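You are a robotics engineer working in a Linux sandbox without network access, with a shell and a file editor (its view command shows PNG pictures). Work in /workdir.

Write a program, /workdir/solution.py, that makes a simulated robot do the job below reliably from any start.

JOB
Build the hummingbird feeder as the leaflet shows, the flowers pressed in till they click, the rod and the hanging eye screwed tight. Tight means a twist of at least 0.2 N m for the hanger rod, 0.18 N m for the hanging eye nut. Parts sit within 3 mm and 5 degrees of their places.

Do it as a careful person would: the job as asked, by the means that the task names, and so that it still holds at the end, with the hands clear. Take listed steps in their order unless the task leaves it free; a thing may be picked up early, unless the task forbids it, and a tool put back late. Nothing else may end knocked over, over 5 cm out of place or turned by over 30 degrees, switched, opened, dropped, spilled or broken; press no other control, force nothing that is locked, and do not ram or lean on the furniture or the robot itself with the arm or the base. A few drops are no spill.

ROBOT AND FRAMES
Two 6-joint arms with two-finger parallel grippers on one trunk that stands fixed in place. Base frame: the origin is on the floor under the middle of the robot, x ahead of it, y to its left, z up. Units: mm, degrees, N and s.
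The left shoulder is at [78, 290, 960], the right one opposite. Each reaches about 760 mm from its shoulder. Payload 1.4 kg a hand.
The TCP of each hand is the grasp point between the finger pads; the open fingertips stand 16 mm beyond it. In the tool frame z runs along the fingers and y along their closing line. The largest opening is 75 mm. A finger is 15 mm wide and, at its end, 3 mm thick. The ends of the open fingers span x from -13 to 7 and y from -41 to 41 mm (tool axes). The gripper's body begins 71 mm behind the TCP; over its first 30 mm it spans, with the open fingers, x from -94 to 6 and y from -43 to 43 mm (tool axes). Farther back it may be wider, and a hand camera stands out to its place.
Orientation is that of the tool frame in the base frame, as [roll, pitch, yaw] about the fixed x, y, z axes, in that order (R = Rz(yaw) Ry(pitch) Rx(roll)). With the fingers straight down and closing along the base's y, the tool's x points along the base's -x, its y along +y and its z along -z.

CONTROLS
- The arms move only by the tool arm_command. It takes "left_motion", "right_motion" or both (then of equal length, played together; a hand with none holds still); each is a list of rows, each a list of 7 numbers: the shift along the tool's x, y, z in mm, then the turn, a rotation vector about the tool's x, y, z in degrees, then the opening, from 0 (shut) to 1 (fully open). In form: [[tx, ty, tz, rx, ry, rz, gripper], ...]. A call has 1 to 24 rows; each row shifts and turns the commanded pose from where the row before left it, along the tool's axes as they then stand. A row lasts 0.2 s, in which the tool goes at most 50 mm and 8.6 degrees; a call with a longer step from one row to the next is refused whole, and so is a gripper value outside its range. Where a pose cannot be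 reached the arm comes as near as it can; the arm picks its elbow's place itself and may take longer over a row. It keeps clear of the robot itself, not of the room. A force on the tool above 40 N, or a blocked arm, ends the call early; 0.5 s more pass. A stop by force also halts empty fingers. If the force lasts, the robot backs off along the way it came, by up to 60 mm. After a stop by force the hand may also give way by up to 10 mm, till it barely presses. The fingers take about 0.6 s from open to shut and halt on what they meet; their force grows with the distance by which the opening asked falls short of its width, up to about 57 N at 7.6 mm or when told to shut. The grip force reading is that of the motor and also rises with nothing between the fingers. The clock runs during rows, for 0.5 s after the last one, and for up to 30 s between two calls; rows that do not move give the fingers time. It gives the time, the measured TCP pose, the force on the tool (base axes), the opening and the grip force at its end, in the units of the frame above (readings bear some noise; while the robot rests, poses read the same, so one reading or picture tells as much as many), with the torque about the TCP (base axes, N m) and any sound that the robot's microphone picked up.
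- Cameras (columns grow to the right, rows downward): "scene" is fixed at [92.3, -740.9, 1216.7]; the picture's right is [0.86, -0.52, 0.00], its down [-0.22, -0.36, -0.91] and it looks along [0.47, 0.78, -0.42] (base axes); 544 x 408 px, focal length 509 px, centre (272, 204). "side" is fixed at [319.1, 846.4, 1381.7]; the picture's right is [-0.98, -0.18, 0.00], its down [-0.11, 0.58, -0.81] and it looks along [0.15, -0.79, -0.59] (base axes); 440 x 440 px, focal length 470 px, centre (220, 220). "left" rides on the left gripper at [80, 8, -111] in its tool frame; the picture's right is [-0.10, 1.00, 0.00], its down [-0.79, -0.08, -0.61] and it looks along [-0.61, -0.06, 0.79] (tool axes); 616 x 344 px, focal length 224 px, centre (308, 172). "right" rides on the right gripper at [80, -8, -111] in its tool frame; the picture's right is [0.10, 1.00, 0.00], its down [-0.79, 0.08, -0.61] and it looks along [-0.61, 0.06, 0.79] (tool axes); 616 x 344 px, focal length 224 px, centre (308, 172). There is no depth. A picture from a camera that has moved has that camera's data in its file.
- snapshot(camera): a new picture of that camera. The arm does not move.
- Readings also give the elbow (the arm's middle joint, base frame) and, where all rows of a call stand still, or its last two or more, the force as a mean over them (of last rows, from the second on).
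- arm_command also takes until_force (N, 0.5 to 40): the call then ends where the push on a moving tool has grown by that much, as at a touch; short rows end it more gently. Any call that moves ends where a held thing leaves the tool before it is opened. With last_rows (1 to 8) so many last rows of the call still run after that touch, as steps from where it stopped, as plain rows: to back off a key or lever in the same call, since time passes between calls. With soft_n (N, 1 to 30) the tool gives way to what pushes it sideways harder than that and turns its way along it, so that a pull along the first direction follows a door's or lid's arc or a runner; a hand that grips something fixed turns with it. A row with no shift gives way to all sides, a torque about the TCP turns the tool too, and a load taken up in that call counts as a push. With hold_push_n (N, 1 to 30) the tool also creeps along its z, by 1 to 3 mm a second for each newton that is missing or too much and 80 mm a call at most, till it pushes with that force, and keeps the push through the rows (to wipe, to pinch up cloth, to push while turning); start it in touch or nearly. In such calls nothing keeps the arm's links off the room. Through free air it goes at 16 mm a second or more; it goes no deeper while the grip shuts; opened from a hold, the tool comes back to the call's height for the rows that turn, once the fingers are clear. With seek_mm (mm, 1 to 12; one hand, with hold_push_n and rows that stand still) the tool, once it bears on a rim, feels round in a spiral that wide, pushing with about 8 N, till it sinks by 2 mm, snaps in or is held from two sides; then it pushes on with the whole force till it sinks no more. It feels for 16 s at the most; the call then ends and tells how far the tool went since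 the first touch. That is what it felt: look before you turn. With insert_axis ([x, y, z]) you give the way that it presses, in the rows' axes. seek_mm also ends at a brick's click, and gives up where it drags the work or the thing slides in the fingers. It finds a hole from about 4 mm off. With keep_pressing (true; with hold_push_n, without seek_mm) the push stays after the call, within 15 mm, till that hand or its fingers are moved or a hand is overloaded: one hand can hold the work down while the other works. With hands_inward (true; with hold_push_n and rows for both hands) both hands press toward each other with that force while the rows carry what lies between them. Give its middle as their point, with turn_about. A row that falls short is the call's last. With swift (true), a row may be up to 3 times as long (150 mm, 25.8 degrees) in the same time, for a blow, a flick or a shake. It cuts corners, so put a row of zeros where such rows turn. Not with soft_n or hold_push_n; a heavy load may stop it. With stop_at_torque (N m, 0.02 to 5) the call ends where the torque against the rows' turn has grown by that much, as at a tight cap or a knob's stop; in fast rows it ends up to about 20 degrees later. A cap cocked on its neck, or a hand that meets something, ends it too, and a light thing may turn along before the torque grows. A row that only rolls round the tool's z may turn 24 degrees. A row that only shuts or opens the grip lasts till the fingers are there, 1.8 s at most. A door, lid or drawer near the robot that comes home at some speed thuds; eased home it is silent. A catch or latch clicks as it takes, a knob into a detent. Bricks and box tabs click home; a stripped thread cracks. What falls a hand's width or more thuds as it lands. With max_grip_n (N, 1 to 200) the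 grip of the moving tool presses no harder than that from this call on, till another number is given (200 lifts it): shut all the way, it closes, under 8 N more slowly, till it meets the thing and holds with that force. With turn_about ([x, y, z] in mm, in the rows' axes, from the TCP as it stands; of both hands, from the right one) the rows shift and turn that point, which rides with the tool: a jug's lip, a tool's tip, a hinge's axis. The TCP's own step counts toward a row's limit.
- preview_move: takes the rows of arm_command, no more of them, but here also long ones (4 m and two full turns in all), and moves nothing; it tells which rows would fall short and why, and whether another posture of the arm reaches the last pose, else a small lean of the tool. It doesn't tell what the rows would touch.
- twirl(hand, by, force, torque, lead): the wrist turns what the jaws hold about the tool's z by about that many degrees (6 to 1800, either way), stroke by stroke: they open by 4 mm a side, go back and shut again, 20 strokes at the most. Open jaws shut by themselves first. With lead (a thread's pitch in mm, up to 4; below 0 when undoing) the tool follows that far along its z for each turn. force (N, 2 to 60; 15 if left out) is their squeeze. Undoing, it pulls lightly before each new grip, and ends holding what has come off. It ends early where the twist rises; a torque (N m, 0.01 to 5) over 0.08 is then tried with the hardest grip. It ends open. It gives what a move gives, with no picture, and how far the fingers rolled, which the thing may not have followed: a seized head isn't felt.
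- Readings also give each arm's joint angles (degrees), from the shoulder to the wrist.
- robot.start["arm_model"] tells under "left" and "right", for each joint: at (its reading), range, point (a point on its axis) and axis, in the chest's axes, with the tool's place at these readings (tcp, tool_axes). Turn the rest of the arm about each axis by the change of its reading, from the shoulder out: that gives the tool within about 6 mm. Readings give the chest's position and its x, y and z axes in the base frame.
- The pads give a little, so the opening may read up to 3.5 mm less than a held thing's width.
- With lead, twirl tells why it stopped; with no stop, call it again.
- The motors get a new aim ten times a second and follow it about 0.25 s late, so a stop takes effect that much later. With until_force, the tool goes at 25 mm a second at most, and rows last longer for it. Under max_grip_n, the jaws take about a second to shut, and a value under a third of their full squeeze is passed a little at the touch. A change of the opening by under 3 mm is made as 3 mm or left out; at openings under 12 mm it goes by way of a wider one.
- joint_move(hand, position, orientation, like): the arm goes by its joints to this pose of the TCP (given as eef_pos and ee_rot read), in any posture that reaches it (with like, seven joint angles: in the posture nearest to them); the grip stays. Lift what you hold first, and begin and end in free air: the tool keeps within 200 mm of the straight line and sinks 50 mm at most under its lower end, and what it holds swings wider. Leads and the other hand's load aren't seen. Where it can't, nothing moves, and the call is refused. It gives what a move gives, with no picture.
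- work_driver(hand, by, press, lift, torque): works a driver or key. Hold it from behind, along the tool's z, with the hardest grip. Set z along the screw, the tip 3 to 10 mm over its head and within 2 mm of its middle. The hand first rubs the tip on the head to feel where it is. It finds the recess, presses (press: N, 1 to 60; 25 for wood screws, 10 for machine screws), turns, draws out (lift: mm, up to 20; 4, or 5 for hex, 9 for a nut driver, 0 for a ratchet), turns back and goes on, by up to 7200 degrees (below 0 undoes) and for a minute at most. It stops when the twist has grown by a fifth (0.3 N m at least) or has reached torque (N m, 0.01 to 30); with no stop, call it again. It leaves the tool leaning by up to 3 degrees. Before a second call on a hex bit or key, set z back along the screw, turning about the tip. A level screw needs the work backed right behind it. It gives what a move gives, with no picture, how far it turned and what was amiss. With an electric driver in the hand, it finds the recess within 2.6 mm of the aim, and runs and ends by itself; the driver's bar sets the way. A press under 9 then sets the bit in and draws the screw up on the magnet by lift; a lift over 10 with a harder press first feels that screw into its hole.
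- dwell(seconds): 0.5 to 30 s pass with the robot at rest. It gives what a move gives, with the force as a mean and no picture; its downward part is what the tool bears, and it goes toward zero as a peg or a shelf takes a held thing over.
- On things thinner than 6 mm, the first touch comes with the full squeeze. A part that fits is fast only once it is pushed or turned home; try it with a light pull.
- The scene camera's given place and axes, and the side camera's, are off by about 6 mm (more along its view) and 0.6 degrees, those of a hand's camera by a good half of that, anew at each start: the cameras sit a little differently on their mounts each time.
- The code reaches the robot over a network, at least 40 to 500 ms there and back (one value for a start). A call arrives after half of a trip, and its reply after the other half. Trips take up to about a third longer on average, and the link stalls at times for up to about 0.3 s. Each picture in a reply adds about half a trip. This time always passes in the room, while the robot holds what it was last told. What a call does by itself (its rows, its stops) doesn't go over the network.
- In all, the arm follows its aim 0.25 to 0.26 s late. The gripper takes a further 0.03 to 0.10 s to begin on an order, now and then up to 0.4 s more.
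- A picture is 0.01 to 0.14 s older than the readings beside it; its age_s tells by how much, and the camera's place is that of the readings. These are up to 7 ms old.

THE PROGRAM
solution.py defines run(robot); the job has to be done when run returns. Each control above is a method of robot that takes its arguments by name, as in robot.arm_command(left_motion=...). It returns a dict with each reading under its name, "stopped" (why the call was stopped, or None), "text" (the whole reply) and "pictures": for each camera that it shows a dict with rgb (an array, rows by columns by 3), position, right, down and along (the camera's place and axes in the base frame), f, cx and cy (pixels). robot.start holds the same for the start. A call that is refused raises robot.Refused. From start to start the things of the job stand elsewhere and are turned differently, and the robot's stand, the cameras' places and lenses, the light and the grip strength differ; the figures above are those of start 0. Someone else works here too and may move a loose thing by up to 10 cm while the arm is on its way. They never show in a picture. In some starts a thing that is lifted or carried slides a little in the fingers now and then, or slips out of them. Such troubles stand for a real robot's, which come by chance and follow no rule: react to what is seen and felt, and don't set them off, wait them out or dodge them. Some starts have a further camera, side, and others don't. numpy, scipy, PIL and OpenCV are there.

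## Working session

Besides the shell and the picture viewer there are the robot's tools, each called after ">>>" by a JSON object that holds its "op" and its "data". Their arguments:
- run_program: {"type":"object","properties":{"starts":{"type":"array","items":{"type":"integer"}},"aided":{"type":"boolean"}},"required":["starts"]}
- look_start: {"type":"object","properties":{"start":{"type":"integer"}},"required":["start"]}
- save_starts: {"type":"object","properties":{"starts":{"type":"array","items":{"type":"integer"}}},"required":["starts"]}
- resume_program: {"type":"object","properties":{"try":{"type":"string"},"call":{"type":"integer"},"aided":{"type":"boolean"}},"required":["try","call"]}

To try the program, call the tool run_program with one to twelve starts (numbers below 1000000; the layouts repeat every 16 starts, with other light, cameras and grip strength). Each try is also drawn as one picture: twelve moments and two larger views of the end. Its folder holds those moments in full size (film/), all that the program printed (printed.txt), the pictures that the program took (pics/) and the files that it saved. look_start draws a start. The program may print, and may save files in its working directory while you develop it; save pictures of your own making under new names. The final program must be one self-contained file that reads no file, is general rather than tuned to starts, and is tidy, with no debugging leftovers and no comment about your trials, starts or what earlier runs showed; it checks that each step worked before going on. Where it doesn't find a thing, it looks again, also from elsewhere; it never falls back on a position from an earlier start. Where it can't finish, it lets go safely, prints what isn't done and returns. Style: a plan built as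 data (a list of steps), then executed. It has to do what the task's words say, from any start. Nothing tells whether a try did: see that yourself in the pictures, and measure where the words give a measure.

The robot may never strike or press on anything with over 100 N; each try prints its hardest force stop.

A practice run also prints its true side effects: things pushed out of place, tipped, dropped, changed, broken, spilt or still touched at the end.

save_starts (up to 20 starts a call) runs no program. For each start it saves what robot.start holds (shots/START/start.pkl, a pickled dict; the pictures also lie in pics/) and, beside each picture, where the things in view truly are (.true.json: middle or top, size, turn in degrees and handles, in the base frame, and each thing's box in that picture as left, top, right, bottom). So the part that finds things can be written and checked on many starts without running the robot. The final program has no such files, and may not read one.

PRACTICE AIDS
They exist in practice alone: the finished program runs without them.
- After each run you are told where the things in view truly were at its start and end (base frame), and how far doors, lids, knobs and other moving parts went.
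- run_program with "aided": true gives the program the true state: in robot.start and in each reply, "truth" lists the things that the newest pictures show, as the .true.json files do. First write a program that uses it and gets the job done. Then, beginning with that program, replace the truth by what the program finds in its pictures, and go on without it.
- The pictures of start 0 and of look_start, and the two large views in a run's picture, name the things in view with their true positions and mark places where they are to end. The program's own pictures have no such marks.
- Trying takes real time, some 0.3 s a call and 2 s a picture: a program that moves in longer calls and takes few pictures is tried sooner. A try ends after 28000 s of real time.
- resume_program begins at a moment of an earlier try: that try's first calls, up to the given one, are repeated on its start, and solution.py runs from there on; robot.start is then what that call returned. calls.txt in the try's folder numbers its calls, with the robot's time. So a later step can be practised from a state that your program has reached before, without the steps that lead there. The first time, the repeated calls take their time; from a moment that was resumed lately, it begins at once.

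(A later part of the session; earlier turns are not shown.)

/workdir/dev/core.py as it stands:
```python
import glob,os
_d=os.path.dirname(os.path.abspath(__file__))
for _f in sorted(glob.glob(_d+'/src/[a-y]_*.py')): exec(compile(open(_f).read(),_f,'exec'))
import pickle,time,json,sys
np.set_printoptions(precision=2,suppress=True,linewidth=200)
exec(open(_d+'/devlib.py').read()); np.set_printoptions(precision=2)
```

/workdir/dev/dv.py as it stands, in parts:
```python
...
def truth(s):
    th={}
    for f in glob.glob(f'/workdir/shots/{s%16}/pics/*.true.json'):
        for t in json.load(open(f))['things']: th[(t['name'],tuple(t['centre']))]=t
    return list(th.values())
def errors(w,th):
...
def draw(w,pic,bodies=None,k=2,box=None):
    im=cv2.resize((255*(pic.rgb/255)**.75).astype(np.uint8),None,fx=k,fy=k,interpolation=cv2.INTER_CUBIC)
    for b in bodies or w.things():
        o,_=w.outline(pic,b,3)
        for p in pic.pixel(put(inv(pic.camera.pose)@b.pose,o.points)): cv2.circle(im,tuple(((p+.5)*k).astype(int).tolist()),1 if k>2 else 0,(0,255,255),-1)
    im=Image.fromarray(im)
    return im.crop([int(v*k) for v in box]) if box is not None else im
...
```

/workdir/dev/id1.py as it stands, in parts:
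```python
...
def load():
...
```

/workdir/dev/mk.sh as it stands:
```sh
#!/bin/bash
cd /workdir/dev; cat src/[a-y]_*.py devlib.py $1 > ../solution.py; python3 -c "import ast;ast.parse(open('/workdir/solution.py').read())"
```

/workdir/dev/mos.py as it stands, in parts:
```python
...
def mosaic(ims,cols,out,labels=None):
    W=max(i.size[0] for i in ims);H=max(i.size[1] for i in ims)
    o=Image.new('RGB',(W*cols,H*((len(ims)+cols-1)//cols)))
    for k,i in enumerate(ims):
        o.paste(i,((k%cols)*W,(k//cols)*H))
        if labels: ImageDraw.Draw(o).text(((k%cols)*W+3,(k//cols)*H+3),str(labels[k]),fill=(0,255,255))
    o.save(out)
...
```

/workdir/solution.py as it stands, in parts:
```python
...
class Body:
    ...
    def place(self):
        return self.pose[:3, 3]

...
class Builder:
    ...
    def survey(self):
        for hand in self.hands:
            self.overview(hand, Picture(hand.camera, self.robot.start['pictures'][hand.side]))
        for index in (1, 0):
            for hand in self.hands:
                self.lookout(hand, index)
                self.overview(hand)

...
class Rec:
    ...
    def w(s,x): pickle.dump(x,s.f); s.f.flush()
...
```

>>> {"op": "run_program", "data": {"starts": [1,4], "aided": true}}

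```text
start 1: the program ran to its end; ended at 60 s after 56 calls; force stops 0; side effects: none; picture: runs/009_start1/film.png
truly, at the start (base frame, mm): nectar basin middle [437.0, 224.0, 778.0], turned -90.0 degrees; feeder cover middle [409.0, 525.0, 758.0], turned -80.0 degrees; perch ring middle [412.0, 40.0, 752.0], turned 97.0 degrees; feeder rain roof middle [625.0, 478.0, 766.0], turned 94.0 degrees; ant moat cup middle [595.0, 78.0, 758.0], turned -19.0 degrees; hanger rod middle [465.0, -166.0, 813.0], turned -90.0 degrees; hanging eye nut middle [533.0, -198.0, 756.0], turned -107.0 degrees; flower port middle [600.0, 199.0, 756.0], turned 43.0 degrees; flower port middle [312.0, 304.0, 747.0], turned -179.0 degrees; flower port middle [552.0, 320.0, 756.0], turned 24.0 degrees; flower port middle [639.0, 263.0, 756.0], turned 163.0 degrees; feeder parts board middle [497.0, 224.0, 744.0], turned -90.0 degrees
truly, at the end (base frame, mm): nectar basin middle [438.0, 225.0, 778.0], turned -90.0 degrees; feeder cover middle [438.0, 224.0, 787.0], turned -117.0 degrees; perch ring middle [412.0, 40.0, 752.0], turned 97.0 degrees; feeder rain roof middle [625.0, 478.0, 766.0], turned 94.0 degrees; ant moat cup middle [595.0, 78.0, 758.0], turned -19.0 degrees; hanger rod middle [465.0, -166.0, 813.0], turned -90.0 degrees; hanging eye nut middle [533.0, -198.0, 756.0], turned -107.0 degrees; flower port middle [600.0, 199.0, 756.0], turned 43.0 degrees; flower port middle [312.0, 304.0, 747.0], turned -179.0 degrees; flower port middle [552.0, 320.0, 756.0], turned 24.0 degrees; flower port middle [639.0, 263.0, 756.0], turned 163.0 degrees; feeder parts board middle [497.0, 224.0, 744.0], turned -90.0 degrees; feeder leaflet middle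 [806.0, -23.0, 868.0], turned -94.0 degrees

start 4: the program ran to its end; ended at 60 s after 56 calls; force stops 0; side effects: none; picture: runs/009_start4/film.png
truly, at the start (base frame, mm): nectar basin middle [478.0, 170.0, 778.0], turned -90.0 degrees; feeder cover middle [448.0, 470.0, 758.0], turned -80.0 degrees; perch ring middle [430.0, -46.0, 752.0], turned -19.0 degrees; feeder rain roof middle [660.0, 364.0, 766.0], turned 128.0 degrees; ant moat cup middle [620.0, 45.0, 758.0], turned 103.0 degrees; hanger rod middle [508.0, -220.0, 813.0], turned -90.0 degrees; hanging eye nut middle [536.0, -270.0, 747.0], turned 136.0 degrees; flower port middle [635.0, 189.0, 756.0], turned 5.0 degrees; flower port middle [358.0, 98.0, 747.0], turned 104.0 degrees; flower port middle [377.0, 278.0, 756.0], turned -4.0 degrees; flower port middle [468.0, 290.0, 756.0], turned -90.0 degrees
truly, at the end (base frame, mm): nectar basin middle [479.0, 170.0, 778.0], turned -90.0 degrees; feeder cover middle [478.0, 170.0, 787.0], turned -121.0 degrees; perch ring middle [430.0, -46.0, 752.0], turned -19.0 degrees; feeder rain roof middle [660.0, 364.0, 766.0], turned 128.0 degrees; ant moat cup middle [620.0, 45.0, 758.0], turned 103.0 degrees; hanger rod middle [508.0, -220.0, 813.0], turned -90.0 degrees; hanging eye nut middle [536.0, -270.0, 747.0], turned 136.0 degrees; flower port middle [635.0, 189.0, 756.0], turned 5.0 degrees; flower port middle [358.0, 98.0, 747.0], turned 104.0 degrees; flower port middle [377.0, 278.0, 756.0], turned -4.0 degrees; flower port middle [468.0, 290.0, 756.0], turned -90.0 degrees; feeder parts board middle [538.0, 170.0, 744.0], turned -90.0 degrees
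```

```bash
cd /workdir/runs; for d in $(ls -d 009_*); do echo $d; cut -c1-420 $d/log.txt; done
```

```text
009_start1
[8 14] {'basin': [444.0, 202.0, 746.0], 'ring': [409.0, 19.0, 746.0], 'cover': [430.0, 503.0, 746.0], 'roof': [644.0, 446.0, 746.0], 'cup': [594.0, 48.0, 746.0], 'flower 1': [322.0, 288.0, 737.0], 'flower 2': [608.0, 168.0, 743.0], 'flower 3': [650.0, 230.0, 744.0], 'flower 4': [568.0, 291.0, 742.0], 'rod': [453.0, -189.0, 744.0], 'nut': [449.0, -179.0, 756.0]}
[8 14] CHECKPOINT survey
[8 14] 3.0977086499766973 left 330.0 0.00011459665254114654 1.1621091630000002
[15 24] took 25.0 31.4 [-1.4  0.  27.7] cover [-27, 300, 14] yaw -80 tilt 0
[18 27] 1 [-1.3  0.1 27.8] cover [-29, 299, 47] yaw -80 tilt 1
[23 34] [['cover'], ['cover', 'basin']] rel [-1.8 -1.3 80.5  0.4] F [ 0.3 -0.1  0.1] basin [437, 224, 778] yaw -90 tilt 0 | cover [-1, -1, 95] yaw -117 tilt 0
[23 34] CHECKPOINT hover
[27 37] [['cover'], ['cover', 'basin']] rel [-1.7 -1.1 71.4  0.4] F [-1.  -0.5  0.1] basin [437, 224, 778] yaw -90 tilt 0 | cover [-1, -1, 85] yaw -117 tilt 0
[28 39] trim [ 0.3  0.6 71.4  0.6]
[31 39] [['cover'], ['cover', 'basin']] rel [ 0.1  0.4 71.2  0.6] F [-0.1 -0.5 -0.8] basin [437, 224, 778] yaw -90 tilt 0 | cover [1, 0, 85] yaw -117 tilt 1
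[32 42] trim [ 0.9 -0.  71.2  0.5]
[35 42] [['cover'], ['cover', 'basin']] rel [ 0.9  0.1 71.1  0.6] F [ 0.2  0.  -0.8] basin [437, 224, 778] yaw -90 tilt 0 | cover [1, 0, 85] yaw -117 tilt 1
[36 44] trim [ 0.1 -0.7 71.   0.5]
[39 44] [['cover'], ['cover', 'basin']] rel [ 0.2 -0.3 71.   0.6] F [ 0.6 -0.1 -0.5] basin [437, 224, 778] yaw -90 tilt 0 | cover [1, 0, 85] yaw -117 tilt 1
[39 44] CHECKPOINT aligned
[41 47] 66 True rel [ 1.7  0.4 67.3  0.4] F [ 0.2 -0.3  0.3] basin [437, 224, 778] yaw -90 tilt 0 | cover [2, 1, 82] yaw -117 tilt 0
[43 49] 60 True rel [ 1.   0.7 61.6  0.2] F [ 0.1 -0.1  0.3] basin [437, 224, 778] yaw -90 tilt 0 | cover [1, 1, 76] yaw -117 tilt 0
[45 51] 54 True rel [ 1.1  0.5 55.5  0.2] F [-0.1 -0.5  0.4] basin [438, 224, 778] yaw -90 tilt 0 | cover [1, 1, 70] yaw -117 tilt 0
[47 53] 48 True rel [ 1.4  0.6 49.1  0.3] F [ 0.3 -0.2  0.3] basin [438, 224, 778] yaw -90 tilt 0 | cover [1, 1, 63] yaw -117 tilt 0
[49 55] 42 True rel [ 1.1 -0.9 47.8  0.2] F [-0.1  0.5  4.8] basin [438, 224, 778] yaw -90 tilt 0 | cover [1, 1, 62] yaw -117 tilt 0
[54 58] [[], []] rel [ 1.1 -0.3 47.6  0.2] F [-0.2 -0.  -1.1] basin [438, 225, 778] yaw -90 tilt 0 | cover [0, -1, 43] yaw -117 tilt 0
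[54 58] CHECKPOINT cover
[55 58] every row is in reach
[56 58] left hand would fall short: row 1 (row 1: the arm would meet the other arm; short by 694.0 mm and 0.0 degrees; no clear posture reaches the last pose from here)
009_start4
[8 14] {'basin': [476.0, 182.0, 745.0], 'ring': [429.0, -46.0, 745.0], 'cover': [443.0, 484.0, 745.0], 'roof': [658.0, 380.0, 745.0], 'cup': [625.0, 54.0, 739.0], 'flower 1': [373.0, 289.0, 745.0], 'flower 2': [352.0, 113.0, 741.0], 'flower 3': [638.0, 199.0, 741.0], 'flower 4': [637.0, 202.0, 742.0], 'rod': [512.0, -220.0, 742.0], 'nut': [506.0, -190.0, 753.0]}
[8 14] CHECKPOINT survey
[8 14] 3.093050712922136 left 330.0 0.00011459665254114654 1.2258134240000005
[15 25] took 25.1 32.7 [-1.3  0.  27.1] cover [-30, 300, 14] yaw -80 tilt 0
[18 27] 1 [-1.4  0.1 27.1] cover [-29, 300, 46] yaw -80 tilt 0
[23 34] [['cover'], ['cover', 'basin']] rel [-3.7 -5.4 82.2  0.2] F [-4.2  0.7 -0.9] basin [478, 170, 778] yaw -90 tilt 0 | cover [-4, -4, 96] yaw -121 tilt 1
[23 34] CHECKPOINT hover
[27 37] [['cover'], ['cover', 'basin']] rel [-4.   1.1 68.6  0.9] F [-0.7  0.  -0.2] basin [478, 170, 778] yaw -90 tilt 0 | cover [-4, 2, 83] yaw -121 tilt 1
[28 39] trim [-1.9  0.3 69.   0.3]
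[31 39] [['cover'], ['cover', 'basin']] rel [-2.2  0.5 68.6  0.4] F [-1.4  0.1 -1.2] basin [478, 170, 778] yaw -90 tilt 0 | cover [-2, 1, 82] yaw -121 tilt 1
[32 41] trim [-1.4  0.3 68.4  0.3]
[35 41] [['cover'], ['cover', 'basin']] rel [-1.5  0.5 68.4  0.3] F [-1.6  0.1 -0.8] basin [478, 170, 778] yaw -90 tilt 0 | cover [-1, 1, 82] yaw -121 tilt 0
[36 44] trim [-1.2  0.5 68.5  0.3]
[39 44] [['cover'], ['cover', 'basin']] rel [-1.2  0.5 68.5  0.3] F [-1.2 -0.  -1.3] basin [478, 170, 778] yaw -90 tilt 0 | cover [-1, 1, 83] yaw -121 tilt 0
[39 44] CHECKPOINT aligned
[41 46] 66 True rel [ 0.9  0.2 68.2  0.2] F [ 1.8 -0.4 -0.4] basin [478, 170, 778] yaw -90 tilt 0 | cover [1, 1, 82] yaw -121 tilt 1
[43 49] 60 True rel [-0.3  0.2 60.3  0.2] F [-0.2 -0.1  0.1] basin [478, 170, 778] yaw -90 tilt 0 | cover [0, 1, 75] yaw -121 tilt 1
[45 51] 54 True rel [ 0.7 -0.1 54.2  0.1] F [-0.3 -0.1  0.7] basin [478, 170, 778] yaw -90 tilt 0 | cover [1, 1, 69] yaw -121 tilt 1
[47 53] 48 True rel [ 1.1 -0.4 49.   0.1] F [ 0.7 -0.4  0.4] basin [478, 170, 778] yaw -90 tilt 0 | cover [1, 1, 63] yaw -121 tilt 1
[49 55] 42 True rel [ 1.5 -0.2 47.4  0.2] F [-0.  -0.2  4.7] basin [479, 170, 778] yaw -90 tilt 0 | cover [0, 1, 62] yaw -120 tilt 1
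[54 58] [[], []] rel [ 1.6  0.1 47.3  0.2] F [-0.2 -0.  -1.6] basin [479, 170, 778] yaw -90 tilt 0 | cover [-1, 0, 43] yaw -121 tilt 0
[54 58] CHECKPOINT cover
[55 58] every row is in reach
[56 58] left hand would fall short: row 1 (row 1: the arm would meet the other arm; short by 692.0 mm and 0.0 degrees; no clear posture reaches the last pose from here)
```

```bash
cd /workdir/dev
cat >> dv.py <<'E'
def entries(run):
    f=open(f'/workdir/runs/{run}/log.pkl','rb')
    while True:
        try: yield pickle.load(f)
        except EOFError: return
class Replay:
    Refused=RuntimeError
    def __init__(s,run): s.it=entries(run); s.start=next(s.it)[3]
    def __getattr__(s,k):
        def call(**kw):
            e=next(s.it); assert e[0]==k,(e[0],k); return e[3]
        return call
E
cat > t2.py <<'E'
from dv import *
verb='-v' in sys.argv; ims=[]
for run in [a for a in sys.argv[1:] if a!='-v']:
    R=Replay(run); b=Builder(R); w=b.world; s=int(run.split('start')[1]); t0=time.time()
    if verb: w.trace=lambda part,area,stance,turn,score,fit: print('   try',part.kind,int(area),stance.tilt,turn,round(score,2),fit and (round(float(fit.quality),2),int(fit.count)),part.place.round())
    ov=b.overview
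    def overview(h,p=None):
        p=ov(h,p); ims.append(draw(w,p,k=1,box=(0,0,616,230)))
        if verb: print(h.side,[n for n,x in b.parts.items() if not x.known])
        return p
    b.overview=overview; b.survey(); e=errors(w,truth(s)); v=np.array([x for x in e.values() if x is not None])
    print(run,f'{time.time()-t0:.1f}s missing',[k for k,x in e.items() if x is None],'rms',np.sqrt(np.median(v**2,0)),'bad',{k:x.round().tolist() for k,x in e.items() if x is not None and (np.abs(x)>[2.5,2.5,2,4]).any()})
mosaic(ims[:6],2,'/tmp/c.png')
E
python3 t2.py -v 009_start4 | cut -c1-300
```

```text
   try basin 5227 0 0 0.0 None [456. 221. 766.]
   try cup 643 0 0 0.26 (0.32, 22) [382. -48. 742.]
   try cup 783 0 0 0.25 (0.36, 12) [451. -39. 742.]
   try cup 683 0 0 0.0 None [655.  47. 742.]
   try roof 10768 0 0 0.85 (0.89, 86) [466. 481. 742.]
   try cover 10768 0 0 0.92 (0.97, 134) [458. 479. 742.]
   try roof 8999 0 0 0.0 None [672. 337. 739.]
   try flower 645 0 0 0.76 (0.76, 33) [367. 274. 742.]
   try flower 645 61 210.0 0.25 (0.71, 31) [382. 252. 745.]
   try flower 645 61 45.0 0.4 (0.71, 19) [359. 281. 745.]
   try flower 514 0 0 0.74 (0.76, 32) [326. 106. 742.]
   try flower 514 61 0.0 0.78 (0.91, 23) [331. 114. 745.]
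   try flower 514 61 45.0 0.82 (0.92, 23) [318. 108. 745.]
   try rod 1247 0 0 0.0 None [427. 194. 741.]
   try nut 987 90 195.0 0.4 (0.48, 16) [ 471. -261.  753.]
   try nut 987 90 0.0 0.52 (0.57, 12) [ 468. -242.  753.]
   try rod 987 0 0 0.0 None [ 464. -245.  741.]
   try rod 544 0 0 0.07 (0.1, 7) [343. 724. 741.]
   try rod 678 0 0 0.0 None [538. 708. 741.]
   try rod 540 0 0 0.0 None [512. 110. 739.]
   try rod 566 0 0 0.16 (0.23, 9) [ 652. -153.  741.]
left ['basin', 'ring', 'roof', 'cup', 'flower 3', 'flower 4', 'rod']
   try basin 2949 0 0 0.0 None [456. 109. 746.]
   try cup 4073 0 0 0.09 (0.19, 20) [ 375. -577.  741.]
   try ring 4073 0 0 -0.18 (0.07, 19) [ 399. -534.  741.]
   try cup 2569 0 0 0.24 (0.3, 24) [396. -59. 741.]
   try ring 2569 0 0 0.64 (0.79, 157) [428. -45. 741.]
   try cup 1325 0 0 0.47 (0.52, 14) [560.  85. 742.]
   try flower 375 0 0 0.91 (0.96, 31) [556. 232. 742.]
   try rod 694 0 0 0.23 (0.26, 16) [ 329. -419.  742.]
   try rod 411 0 0 0.31 (0.35, 20) [ 270. -432.  742.]
   try rod 1025 0 0 0.0 None [613. -18. 742.]
   try rod 688 0 0 0.0 None [724. 115. 741.]
   try rod 600 0 0 0.0 None [ 749. -351.  744.]
right ['basin', 'roof', 'cup', 'flower 4', 'rod']
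   try basin 11854 0 0 0.87 (0.87, 157) [472. 169. 742.]
   try cup 2104 0 0 0.16 (0.18, 14) [419. -28. 742.]
   try cup 1693 0 0 0.61 (0.63, 57) [598.  37. 742.]
   try roof 10989 0 0 0.95 (0.95, 88) [669. 350. 743.]
   try flower 657 0 0 0.76 (0.76, 33) [632. 179. 743.]
   try flower 657 61 270.0 0.51 (0.81, 35) [657. 177. 746.]
   try flower 657 61 225.0 0.47 (0.54, 23) [651. 164. 746.]
   try rod 383 0 0 0.0 None [702.  68. 743.]
left ['rod']
   try rod 1465 0 0 0.88 (0.91, 72) [ 535. -235.  743.]
right []
left []
right []
009_start4 2.6s missing [] rms [2.21 4.83 2.33 0.06] bad {'basin': [-1.0, 4.0, 1.0, 0.0], 'ring': [-2.0, -8.0, 1.0, 0.0], 'cover': [0.0, 6.0, 1.0, 0.0], 'roof': [2.0, 6.0, 0.0, 0.0], 'cup': [5.0, -1.0, -5.0, 0.0], 'flower 1': [-1.0, 5.0, 0.0, 0.0], 'flower 2': [1.0, 1.0, -2.0, 70.0], 'flower 3': [5.
```

View /tmp/c.png

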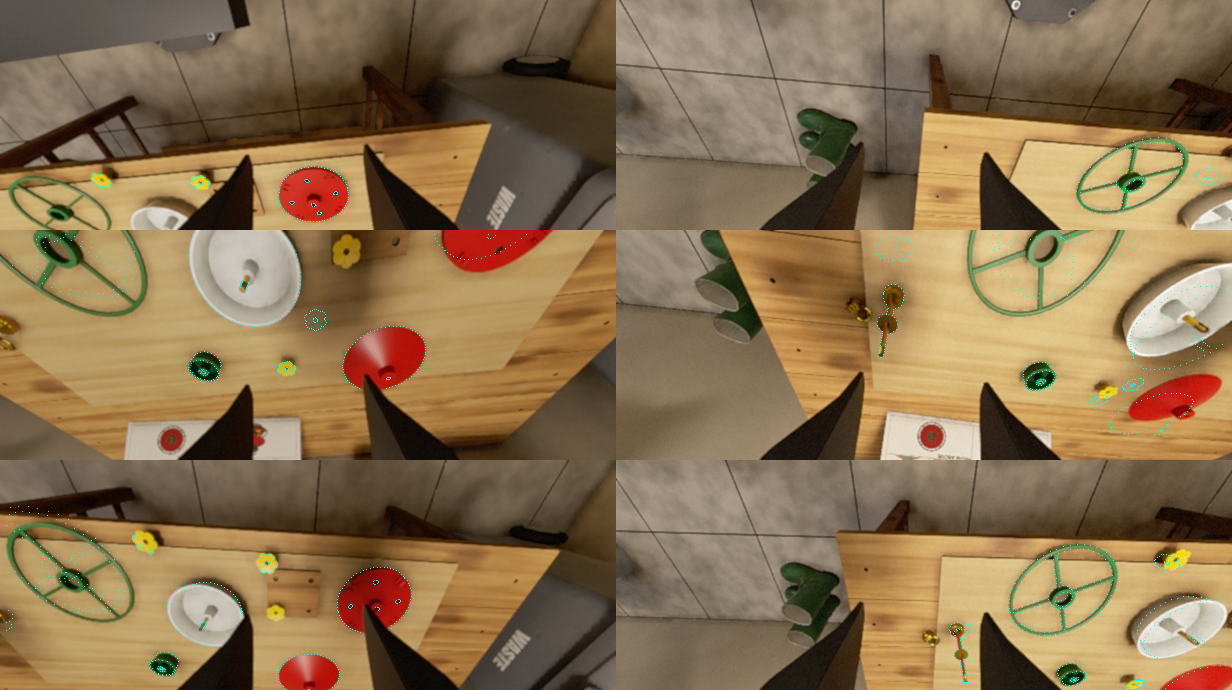

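```bash
cd /workdir/dev; wc -l src/*.py *.py; cat mk.sh
```

```text
   150 src/a_geometry.py
   136 src/b_shapes.py
   115 src/c_pictures.py
   209 src/d_world.py
   128 src/e_arm.py
   123 src/f_finding.py
   194 src/g_hand.py
    71 src/h_grasps.py
   123 src/i_builder.py
    18 an1.py
    11 an3.py
    14 an4.py
    17 cal0.py
    85 cal1.py
   111 cal2.py
    10 cal3.py
   116 cal3r.py
    29 cal4.py
    17 cal5.py
     6 core.py
    41 devlib.py
    46 dv.py
    25 e1.py
    34 fake.py
    46 fing.py
    35 id1.py
    28 id2.py
    17 id3.py
    48 kin0.py
    76 m1.py
    15 mos.py
     8 show2.py
    23 t1.py
    13 t2.py
    90 v0.py
    39 x1.py
    40 x2.py
    17 x3.py
    21 x4.py
    33 xlib.py
  2378 total
#!/bin/bash
cd /workdir/dev; cat src/[a-y]_*.py devlib.py $1 > ../solution.py; python3 -c "import ast;ast.parse(open('/workdir/solution.py').read())"
```

```bash
cd /workdir/dev; cat src/a_geometry.py src/b_shapes.py src/c_pictures.py
```

```text
"""Builds the hummingbird feeder.

The hand cameras find the parts by fitting their outlines. Every fit also feeds one Kalman filter that
learns where the arms, the cameras and the parts truly are. The plan at the end lists the steps.
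Lengths are in mm, angles in degrees; a pose is a 4 x 4 matrix.
"""
from collections import namedtuple
from functools import cached_property

import cv2
import numpy as np
from scipy.optimize import lsq_linear
from scipy.spatial import ConvexHull
from scipy.spatial.transform import Rotation

cv2.setNumThreads(1)
UP = np.array([0.0, 0.0, 1.0])


# ---------------------------------------------------------------- geometry

def norm(v):
    return np.linalg.norm(v, axis=-1)


def unit(v):
    return v / (norm(v)[..., None] + 1e-12)


def ramp(x, low, high):
    return np.clip((x - low) / (high - low), 0, 1)


def rot(vector):
    vector = np.array(vector, float)
    return Rotation.from_rotvec(vector.reshape(-1, 3), degrees=True).as_matrix().reshape(vector.shape + (3,))


def turn_of(R):
    return Rotation.from_matrix(R.reshape(-1, 3, 3)).as_rotvec(degrees=True).reshape(R.shape[:-1])


def nearest_rotation(columns):
    u, _, vt = np.linalg.svd(np.array(columns, float).T)
    return u @ vt


def frame(p=(0, 0, 0), R=np.eye(3)):
    p, R = np.asarray(p, float), np.asarray(R, float)
    T = np.zeros(np.broadcast_shapes(p.shape[:-1], R.shape[:-2]) + (4, 4))
    T[..., :3, :3], T[..., :3, 3], T[..., 3, 3] = R, p, 1
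    return T


def spin(angle):
    return frame(R=rot(np.multiply.outer(angle, UP)))


def inv(T):
    R = T[..., :3, :3].swapaxes(-1, -2)
    return frame(-(R @ T[..., :3, 3:])[..., 0], R)


def put(T, points):
    """Points given in the frame T, in the axes that T itself is given in."""
    points = np.asarray(points, float)
    return points @ T[..., :3, :3].swapaxes(-1, -2) + (T[..., None, :3, 3] if points.ndim > 1 else T[..., :3, 3])


def gap(A, B):
    """Shift and turn from pose A to pose B."""
    return np.concatenate([B[..., :3, 3] - A[..., :3, 3], turn_of(B[..., :3, :3] @ A[..., :3, :3].swapaxes(-1, -2))], -1)


def moved(T, step):
    return frame(T[..., :3, 3] + step[..., :3], rot(step[..., 3:]) @ T[..., :3, :3])


def raised(T, height):
    return frame(np.multiply.outer(height, UP)) @ T


def lever(arm):
    """Carries a small shift and turn over to a point that lies arm further on."""
    M = np.eye(6)
    M[:3, 3:] = np.radians(np.cross(np.eye(3), arm)).T
    return M


def angle(a, b):
    return np.degrees(np.arccos(np.clip((unit(a) * unit(b)).sum(-1), -1, 1)))


def heading(v):
    return np.degrees(np.arctan2(v[..., 1], v[..., 0]))


def around(angles):
    a = np.radians(angles)
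    return np.stack([np.cos(a), np.sin(a), 0 * a], -1)


def circle(radius, centre, count):
    """Points of a level circle, with their tangents and outward directions."""
    out = around(np.arange(count) * 360 / count)
    return radius * out + centre, np.cross(UP, out), out


def line(a, b, step):
    a, b = np.array(a, float), np.array(b, float)
    count = int(norm(b - a) / step) + 1
    return a + np.outer((np.arange(count) + 0.5) / count, b - a), np.tile(unit(b - a), (count, 1))


def hidden(profile, eye, points, through=False):
    """Whether a solid turned about z lies between the eye and each point (through: anywhere on that ray)."""
    a = np.asarray(profile, float)
    dr, dz = (np.roll(a, -1, 0) - a).T
    dz = np.where(np.abs(dz) < 1e-3, 1e-3, dz)
    d = points - eye
    r0, r1 = a[:, 0] + dr / dz * (eye[2] - a[:, 1]), dr / dz * d[:, 2:]
    A = (d[:, :2] ** 2).sum(1)[:, None] - r1 ** 2
    B = (d[:, :2] @ eye[:2])[:, None] - r0 * r1
    D = B * B - A * (eye[:2] @ eye[:2] - r0 ** 2)
    root, A = np.sqrt(np.maximum(D, 0)), np.where(np.abs(A) < 1e-9, 1e-9, A)
    end = np.inf if through else 1 - 1.5 / norm(d)[:, None]
    hit = np.zeros(len(points), bool)
    for t in ((-B - root) / A, (root - B) / A):
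        along = (eye[2] + t * d[:, 2:] - a[:, 1]) / dz
        hit |= ((D > 0) & (along >= 0) & (along <= 1) & (t > 0) & (t < end)).any(1)
    return hit


class Block:
    """A convex piece of the gripper."""

    def __init__(self, *sections):
        self.corners = np.array([(x, y, z) for z, xs, ys in sections for x in xs for y in ys], float)
        self.planes = np.unique(ConvexHull(self.corners).equations.round(6), axis=0)

    def distance(self, points):
        return (points @ self.planes[:, :3].T + self.planes[:, 3]).max(-1)

    def hides(self, eye, points, margin):
        outside = self.planes[:, :3] @ eye + self.planes[:, 3] - margin
        if outside.max() < 0:
            return np.zeros(len(points), bool)
        closing = (points - eye) @ self.planes[:, :3].T
        t = -outside / np.where(np.abs(closing) < 1e-9, 1e-9, closing)
        return np.where(closing < 0, t, 0).max(1) < np.where(closing < 0, 1, np.minimum(t, 1)).min(1)


# ---------------------------------------------------------------- shapes

FINGER = [Block((16, (6.4, -5.5), (0, 2.7)), (-12, (6.5, -29.5), (0, 7.5))),
          Block((-12, (6.5, -29.5), (0, 7.5)), (-32, (7, -50), (0, 16))),
          Block((-32, (7, -50), (0, 16)), (-50, (7, -92), (0, 25)), (-70, (7, -100), (0, 25)))]
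PALM = [Block((-68, (6, -94), (-50, 50)), (-101, (6, -94), (-45, 45))),
        Block((-101, (-10, -95), (-36, 36)), (-270, (10, -95), (-50, 50))),
        Block((-104, (70, 104), (-26, 26)), (-118, (-10, 106), (-26, 26)), (-138, (70, 104), (-26, 26)))]
FINGER_EDGES = [([(6.3, 2.8, 14.9), (6.4, 4.7, 4), (6.5, 7.5, -12), (6.9, 12.4, -24.6)], (0.3, 1, 0)),
                ([(-6.1, 0.2, 13.8), (-17.6, 0.2, 0.5), (-36.4, 1.4, -20.1)], (-0.3, -1, 0)),
                ([(5.1, 0.3, 15.6), (-6, 0.3, 15.6)], (0, -1, 0.3)),
                ([(5.8, 0.3, 15), (6.5, 2.2, 15.1)], (1, 0, 1))]
TIP = 16.0
BOARD = 9.0
PORT_RADIUS = 44.0


def skin(profile):
    """The contour of a turned solid, whose profile runs anticlockwise in (r, z)."""
    a = np.asarray(profile, float)
    run = np.roll(a, -1, 0) - a
    normal = unit(run[:, ::-1] * (1, -1))

    def contour(eye, step):
        found = []
        for (r, z), along, n, before in zip(a, run, normal, np.roll(normal, 1, 0)):
            if r > 0.5 and before[0] * n[1] - before[1] * n[0] > 0:
                P, T, out = circle(r, z * UP, max(10, int(6.3 * r / step)))
                sight = np.c_[((eye - P) * out).sum(1), (eye - P)[:, 2]]
                keep = (sight @ before > 0) != (sight @ n > 0)
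                found.append((P[keep], T[keep], out[keep] * (before + n)[0] + UP * (before + n)[1]))
            if n[0] > 0.05 and norm(along) > 0.7 * step:
                c = (r * n[0] - n[1] * (eye[2] - z)) / (n[0] * norm(eye[:2]) + 1e-6)
                for side in (1, -1) if abs(c) < 1 else ():
                    out = around(heading(eye) + side * np.degrees(np.arccos(c)))
                    P, T = line(r * out + z * UP, (r + along[0]) * out + (z + along[1]) * UP, step)
                    found.append((P, T, np.tile(n[0] * out + n[1] * UP, (len(P), 1))))
        P, T, O = map(np.concatenate, zip(*found))
        keep = ~hidden(a, eye, P + 0.3 * O, through=True)
        return P[keep], T[keep], O[keep]
    return contour


def rim(radius, centre, hole=False, below=False):
    """A circular edge that shows from above (or from below)."""
    def contour(eye, step):
        P, T, O = circle(radius, np.array(centre, float), max(10, int(6.3 * radius / step)))
        keep = np.full(len(P), (eye[2] - centre[2]) * (-1 if below else 1) > 0.25 * norm(eye))
        return P[keep], T[keep], O[keep] * (-1 if hole else 1)
    return contour


def wire(radius, path):
    """Both sides of a round bar along path(step)."""
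    def contour(eye, step):
        P, T = path(step)[:2]
        out = unit(np.cross(T, eye - P))
        return np.r_[P + radius * out, P - radius * out], np.r_[T, T], np.r_[out, -out]
    return contour


def petals(eye, step):
    found = []
    for way in around(np.arange(6) * 60.0):
        P, T, O = circle(7.0, 9.3 * way + (0, 0, 22.8), max(14, int(50 / step)))
        P[:, 2] -= 1.6 * ((O @ eye > 0) == (eye[2] > 22))
        found.append([x[O @ way > 0.35] for x in (P, T, O)])
    return map(np.concatenate, zip(*found))


def eye_loop(step):
    P, T, _ = circle(11.0, 0, max(16, int(70 / step)))
    keep = P[:, 1] > -7
    return P[keep][:, [0, 2, 1]] + (0, 0, 26.4), T[keep][:, [0, 2, 1]]


def finger_contours(width):
    def contour(eye, step):
        found = []
        for side in (1, -1):
            for path, out in FINGER_EDGES:
                path = (np.array(path) + (0, width / 2, 0)) * (1, side, 1)
                for a, b in zip(path, path[1:]):
                    P, T = line(a, b, step / 2)
                    found.append((P, T, np.tile(np.multiply(out, (1, side, 1)), (len(P), 1))))
        return map(np.concatenate, zip(*found))
    return [('dark', contour)]


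class Shape:
    """A part in its own frame (origin under its middle, z along its axis), as measured in pictures.

    solid is its turned body, bars are (radius, path) besides, contours are (look of the edge, contour),
    symmetry is the turn about z after which it looks the same (0: any turn).
    """

    def __init__(self, colour, solid, contours, bars=(), symmetry=0):
        self.colour, self.solid, self.symmetry = colour, np.array(solid, float), symmetry
        self.contours = list(contours) + [(colour, wire(*bar)) for bar in bars]
        cloud = [circle(r, z * UP, int(1.1 * r) + 4)[0] for a, b in zip(solid, solid[1:]) for r, z in (a, *line(a, b, 7)[0])]
        self.cloud = np.concatenate(cloud + [path(5)[0] + r * way for r, path in bars for way in (UP, -UP)])
        self.radius, self.height = norm(self.cloud[:, :2]).max(), self.cloud[:, 2].max()
        self.middle, self.size = self.height / 2 * UP, np.hypot(self.radius, self.height / 2)


def make_shapes():
    basin = [(0, 0), (53.4, 0), (64.2, 33.6), (61, 33.6), (52, 3), (9, 3), (7.5, 36), (3.3, 36), (3.3, 67), (0, 68)]
    cover = [(0, 0), (67.5, 0), (67.5, 9), (12.8, 9), (12.8, 27.8), (0, 27.8)]
    hub = [(13.6, 0), (18.6, 0), (18.6, 15.5), (13.6, 15.5)]
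    flower = [(0, 0), (3.5, 0), (3.5, 11), (8, 11), (8, 21), (15, 21), (15, 23), (0, 23)]
    rod = [(0, 0.5), (14.2, 0.5), (14.2, 12), (8, 12), (3.8, 20), (3.8, 72.5), (11.7, 76.8), (11.7, 79.6), (2.8, 79.6),
           (2.7, 138), (0, 138.5)]
    roof = [(0, 0), (74.2, 0), (74.2, 2), (13.4, 24.7), (13.4, 43.2), (0, 43.2)]
    cup = [(0, 0), (23.7, 0), (26.7, 23.7), (8, 23.7), (8, 27.7), (0, 27.7)]
    nut = [(0, 0), (7.2, 0), (7.2, 4.2), (13.1, 4.2), (13.1, 11.8), (0, 11.8)]
    spokes = [(3.0, lambda step, way=way: line(22 * way + 2.4 * UP, 78 * way + 2.4 * UP, 1.5 * step))
              for way in around(45.0 + 90 * np.arange(4))]
    ports = [('lit', rim(4.1, PORT_RADIUS * way + 9 * UP, hole=True)) for way in around(90.0 * np.arange(4))]
    return {
        'basin': Shape('white', basin, [('white', rim(64.2, (0, 0, 33.6))), ('any', skin([(0, 0), (53.4, 0), (64.2, 33.6), (0, 33.6)])),
                                        ('brass', wire(3.3, lambda step: line((0, 0, 40), (0, 0, 66), step / 2)))]),
        'cover': Shape('red', cover, [('red', skin(cover)), ('any', rim(4.4, (0, 0, 27.8), hole=True))] + ports, symmetry=90),
        'ring': Shape('green', hub, [('green', skin(hub)), ('any', rim(13.4, (0, 0, 15.5), hole=True))],
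                      spokes + [(3.3, lambda step: circle(84.7, 2.8 * UP, int(350 / step)))], symmetry=90),
        'flower': Shape('yellow', flower, [('yellow', petals), ('yellow', rim(3.5, (0, 0, 21.6), hole=True))], symmetry=60),
        'rod': Shape('brass', rod, [('brass', skin(rod))]),
        'roof': Shape('red', roof, [('red', skin(roof)), ('any', rim(3.2, (0, 0, 43.2), hole=True))]),
        'cup': Shape('green', cup, [('green', skin(cup)), ('any', rim(23.7, (0, 0, 23.7), hole=True)),
                                    ('any', rim(8, (0, 0, 27.7))), ('any', rim(3.3, (0, 0, 27.7), hole=True))]),
        'nut': Shape('brass', nut, [('brass', skin(nut))], [(1.7, eye_loop)], symmetry=180),
    }


SHAPES = make_shapes()


# ---------------------------------------------------------------- pictures

def colour_match(colour, rgb):
    """How much each pixel looks like the named colour, from 0 to 1."""
    r, g, b = rgb[..., 0], rgb[..., 1], rgb[..., 2]
    total, hue = r + g + b + 30, (g - b) / (np.maximum(r - b, 0) + 6)
    if colour == 'red':
        return ramp(hue, 0.36, 0.2) * ramp(r - g, 18, 36)
    if colour == 'green':
        return ramp((g - r) / total, 0, 0.06)
    if colour == 'yellow':
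        return ramp((g - b) / (r + 10), 0.42, 0.55) * ramp(hue, 0.62, 0.74) * ramp((g - r) / total, 0.05, 0.02)
    return ramp(b / (np.maximum(r, g) + 5), 0.62, 0.76) * ramp(total, 150, 260)


def brassy(rgb, ground):
    """Brass has the hue of wood, but less blue than whatever lies around it."""
    r, g, b = rgb[..., 0], rgb[..., 1], rgb[..., 2]
    hue, bluer = (g - b) / (np.maximum(r - b, 0) + 6), (ground[..., 2] + 5) / (ground[..., 0] + 15) - (b + 5) / (r + 15)
    return ramp(bluer, 0.04, 0.16) * ramp(hue, 0.2, 0.33) * ramp(r - g, -8, 4)


def edge_match(look, inside, outside):
    """How much the colours on the two sides look like such an edge, from 0 to 1."""
    if look in ('dark', 'lit'):
        brighter = np.log((outside.sum(-1) + 40) / (inside.sum(-1) + 40))
        return ramp(brighter, 0.1, 0.6) if look == 'dark' else ramp(-brighter, 0.03, 0.25)
    contrast = ramp(norm(inside - outside), 8, 45)
    if look == 'any':
        return 0.7 * contrast
    if look == 'brass':
        return contrast * (0.35 + 0.65 * brassy(inside, outside)) * (1 - 0.8 * brassy(outside, inside))
    return np.maximum(colour_match(look, inside) - colour_match(look, outside), 0)


Outline = namedtuple('Outline', 'points tangents outward looks')


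def whole_outline(contours, eye, spacing):
    """Points on the contours as the eye sees them, spacing (radians) apart."""
    found = [(*contour(eye, spacing * norm(eye)), look) for look, contour in contours]
    return Outline(*(np.concatenate([piece[i] for piece in found]) for i in range(3)),
                   np.concatenate([np.full(len(piece[0]), piece[3]) for piece in found]))


class Picture:
    """One picture of a hand's camera. Points are given in the camera's axes."""

    def __init__(self, camera, data):
        self.camera, self.rgb, self.f = camera, data['rgb'].astype(np.float32), data['f']
        self.centre, self.size = np.array([data['cx'], data['cy']]) - 0.5, np.array(self.rgb.shape[1::-1])

    @cached_property
    def smooth(self):
        return cv2.GaussianBlur(self.rgb, (0, 0), 0.7)

    def pixel(self, points):
        return self.centre + self.f * points[..., :2] / np.maximum(points[..., 2:], 1)

    def ray(self, pixel):
        return unit(np.append((pixel - self.centre) / self.f, 1))

    def within(self, points, border=4):
        pixel = self.pixel(points)
        return (points[..., 2] > 20) & ((pixel > border) & (pixel < self.size - 1 - border)).all(-1)

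    def sample(self, pixel, exact=False):
        image, how = (self.rgb, cv2.INTER_CUBIC) if exact else (self.smooth, cv2.INTER_LINEAR)
        return np.maximum(cv2.remap(image, pixel.astype(np.float32), None, how, borderMode=cv2.BORDER_REPLICATE), 0)

    def normals(self, C, outline):
        points = put(C, outline.points)
        pixel = self.pixel(points)
        along, out = (self.pixel(points + 0.1 * way @ C[:3, :3].T) - pixel for way in (outline.tangents, outline.outward))
        normal = unit(along[:, ::-1] * (-1, 1))
        return points, pixel, normal * np.sign((out * normal).sum(1))[:, None]

    def scores(self, C, outline, shifts, spread):
        """How well the outline, at pose C and moved by each of the shifts, lies on edges."""
        points, _, normal = self.normals(C, outline)
        points = points + shifts[:, None]
        pixel, seen = self.pixel(points), self.within(points)
        inside, outside = self.sample(pixel - spread * normal), self.sample(pixel + spread * normal)
        total = sum((edge_match(look, inside[:, k], outside[:, k]) * seen[:, k]).sum(1)
                    for look in set(outline.looks) for k in [outline.looks == look])
        return total / np.maximum(seen.sum(1), 0.6 * len(normal))

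    def edges(self, pixel, normal, looks, reach):
        """Along each normal, the offset of the best edge within reach (pixels) and how good it is."""
        offsets = np.arange(-reach - 2, reach + 2.1, 0.5)
        strip, beside = pixel[:, None] + offsets[:, None] * normal[:, None], 0.7 * normal[:, None, ::-1] * (-1, 1)
        rgb = (self.sample(strip + beside, True) + self.sample(strip - beside, True)) / 2
        slope = norm(rgb[:, 2:] - rgb[:, :-2])
        before, at, after = slope[:, 2:-4], slope[:, 3:-3], slope[:, 4:-2]
        match = np.zeros(at.shape)
        for look in set(looks):
            k = looks == look
            match[k] = edge_match(look, rgb[k, 1:-7], rgb[k, 7:-1])
        match *= (at >= before) & (at > after)
        best = np.arange(len(at)), (match * at / (at + 20) * np.exp(-0.5 * (offsets[4:-4] / reach) ** 2)).argmax(1)
        a, b, c = before[best], at[best], after[best]
        return offsets[4:-4][best[1]] + np.clip(0.25 * (a - c) / np.minimum(a - 2 * b + c, -1e-6), -0.5, 0.5), match[best]

    def blobs(self, colour):
        """Middle pixel and area of each patch of a colour, the largest first."""
        if colour == 'brass':
            ground = cv2.medianBlur(self.smooth.astype(np.uint8), 41).astype(np.float32)
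            match = brassy(self.smooth, ground) * ramp(norm(self.smooth - ground), 25, 45) * (ground[..., 0] > 50)
        else:
            match = colour_match(colour, self.smooth)
        mask = cv2.morphologyEx((match > 0.5).astype(np.uint8), cv2.MORPH_CLOSE, np.ones((3, 3)))
        _, _, stats, middles = cv2.connectedComponentsWithStats(mask)
        return [(middles[i], stats[i, 4]) for i in np.argsort(-stats[:, 4]) if i and stats[i, 4] > 12]
```

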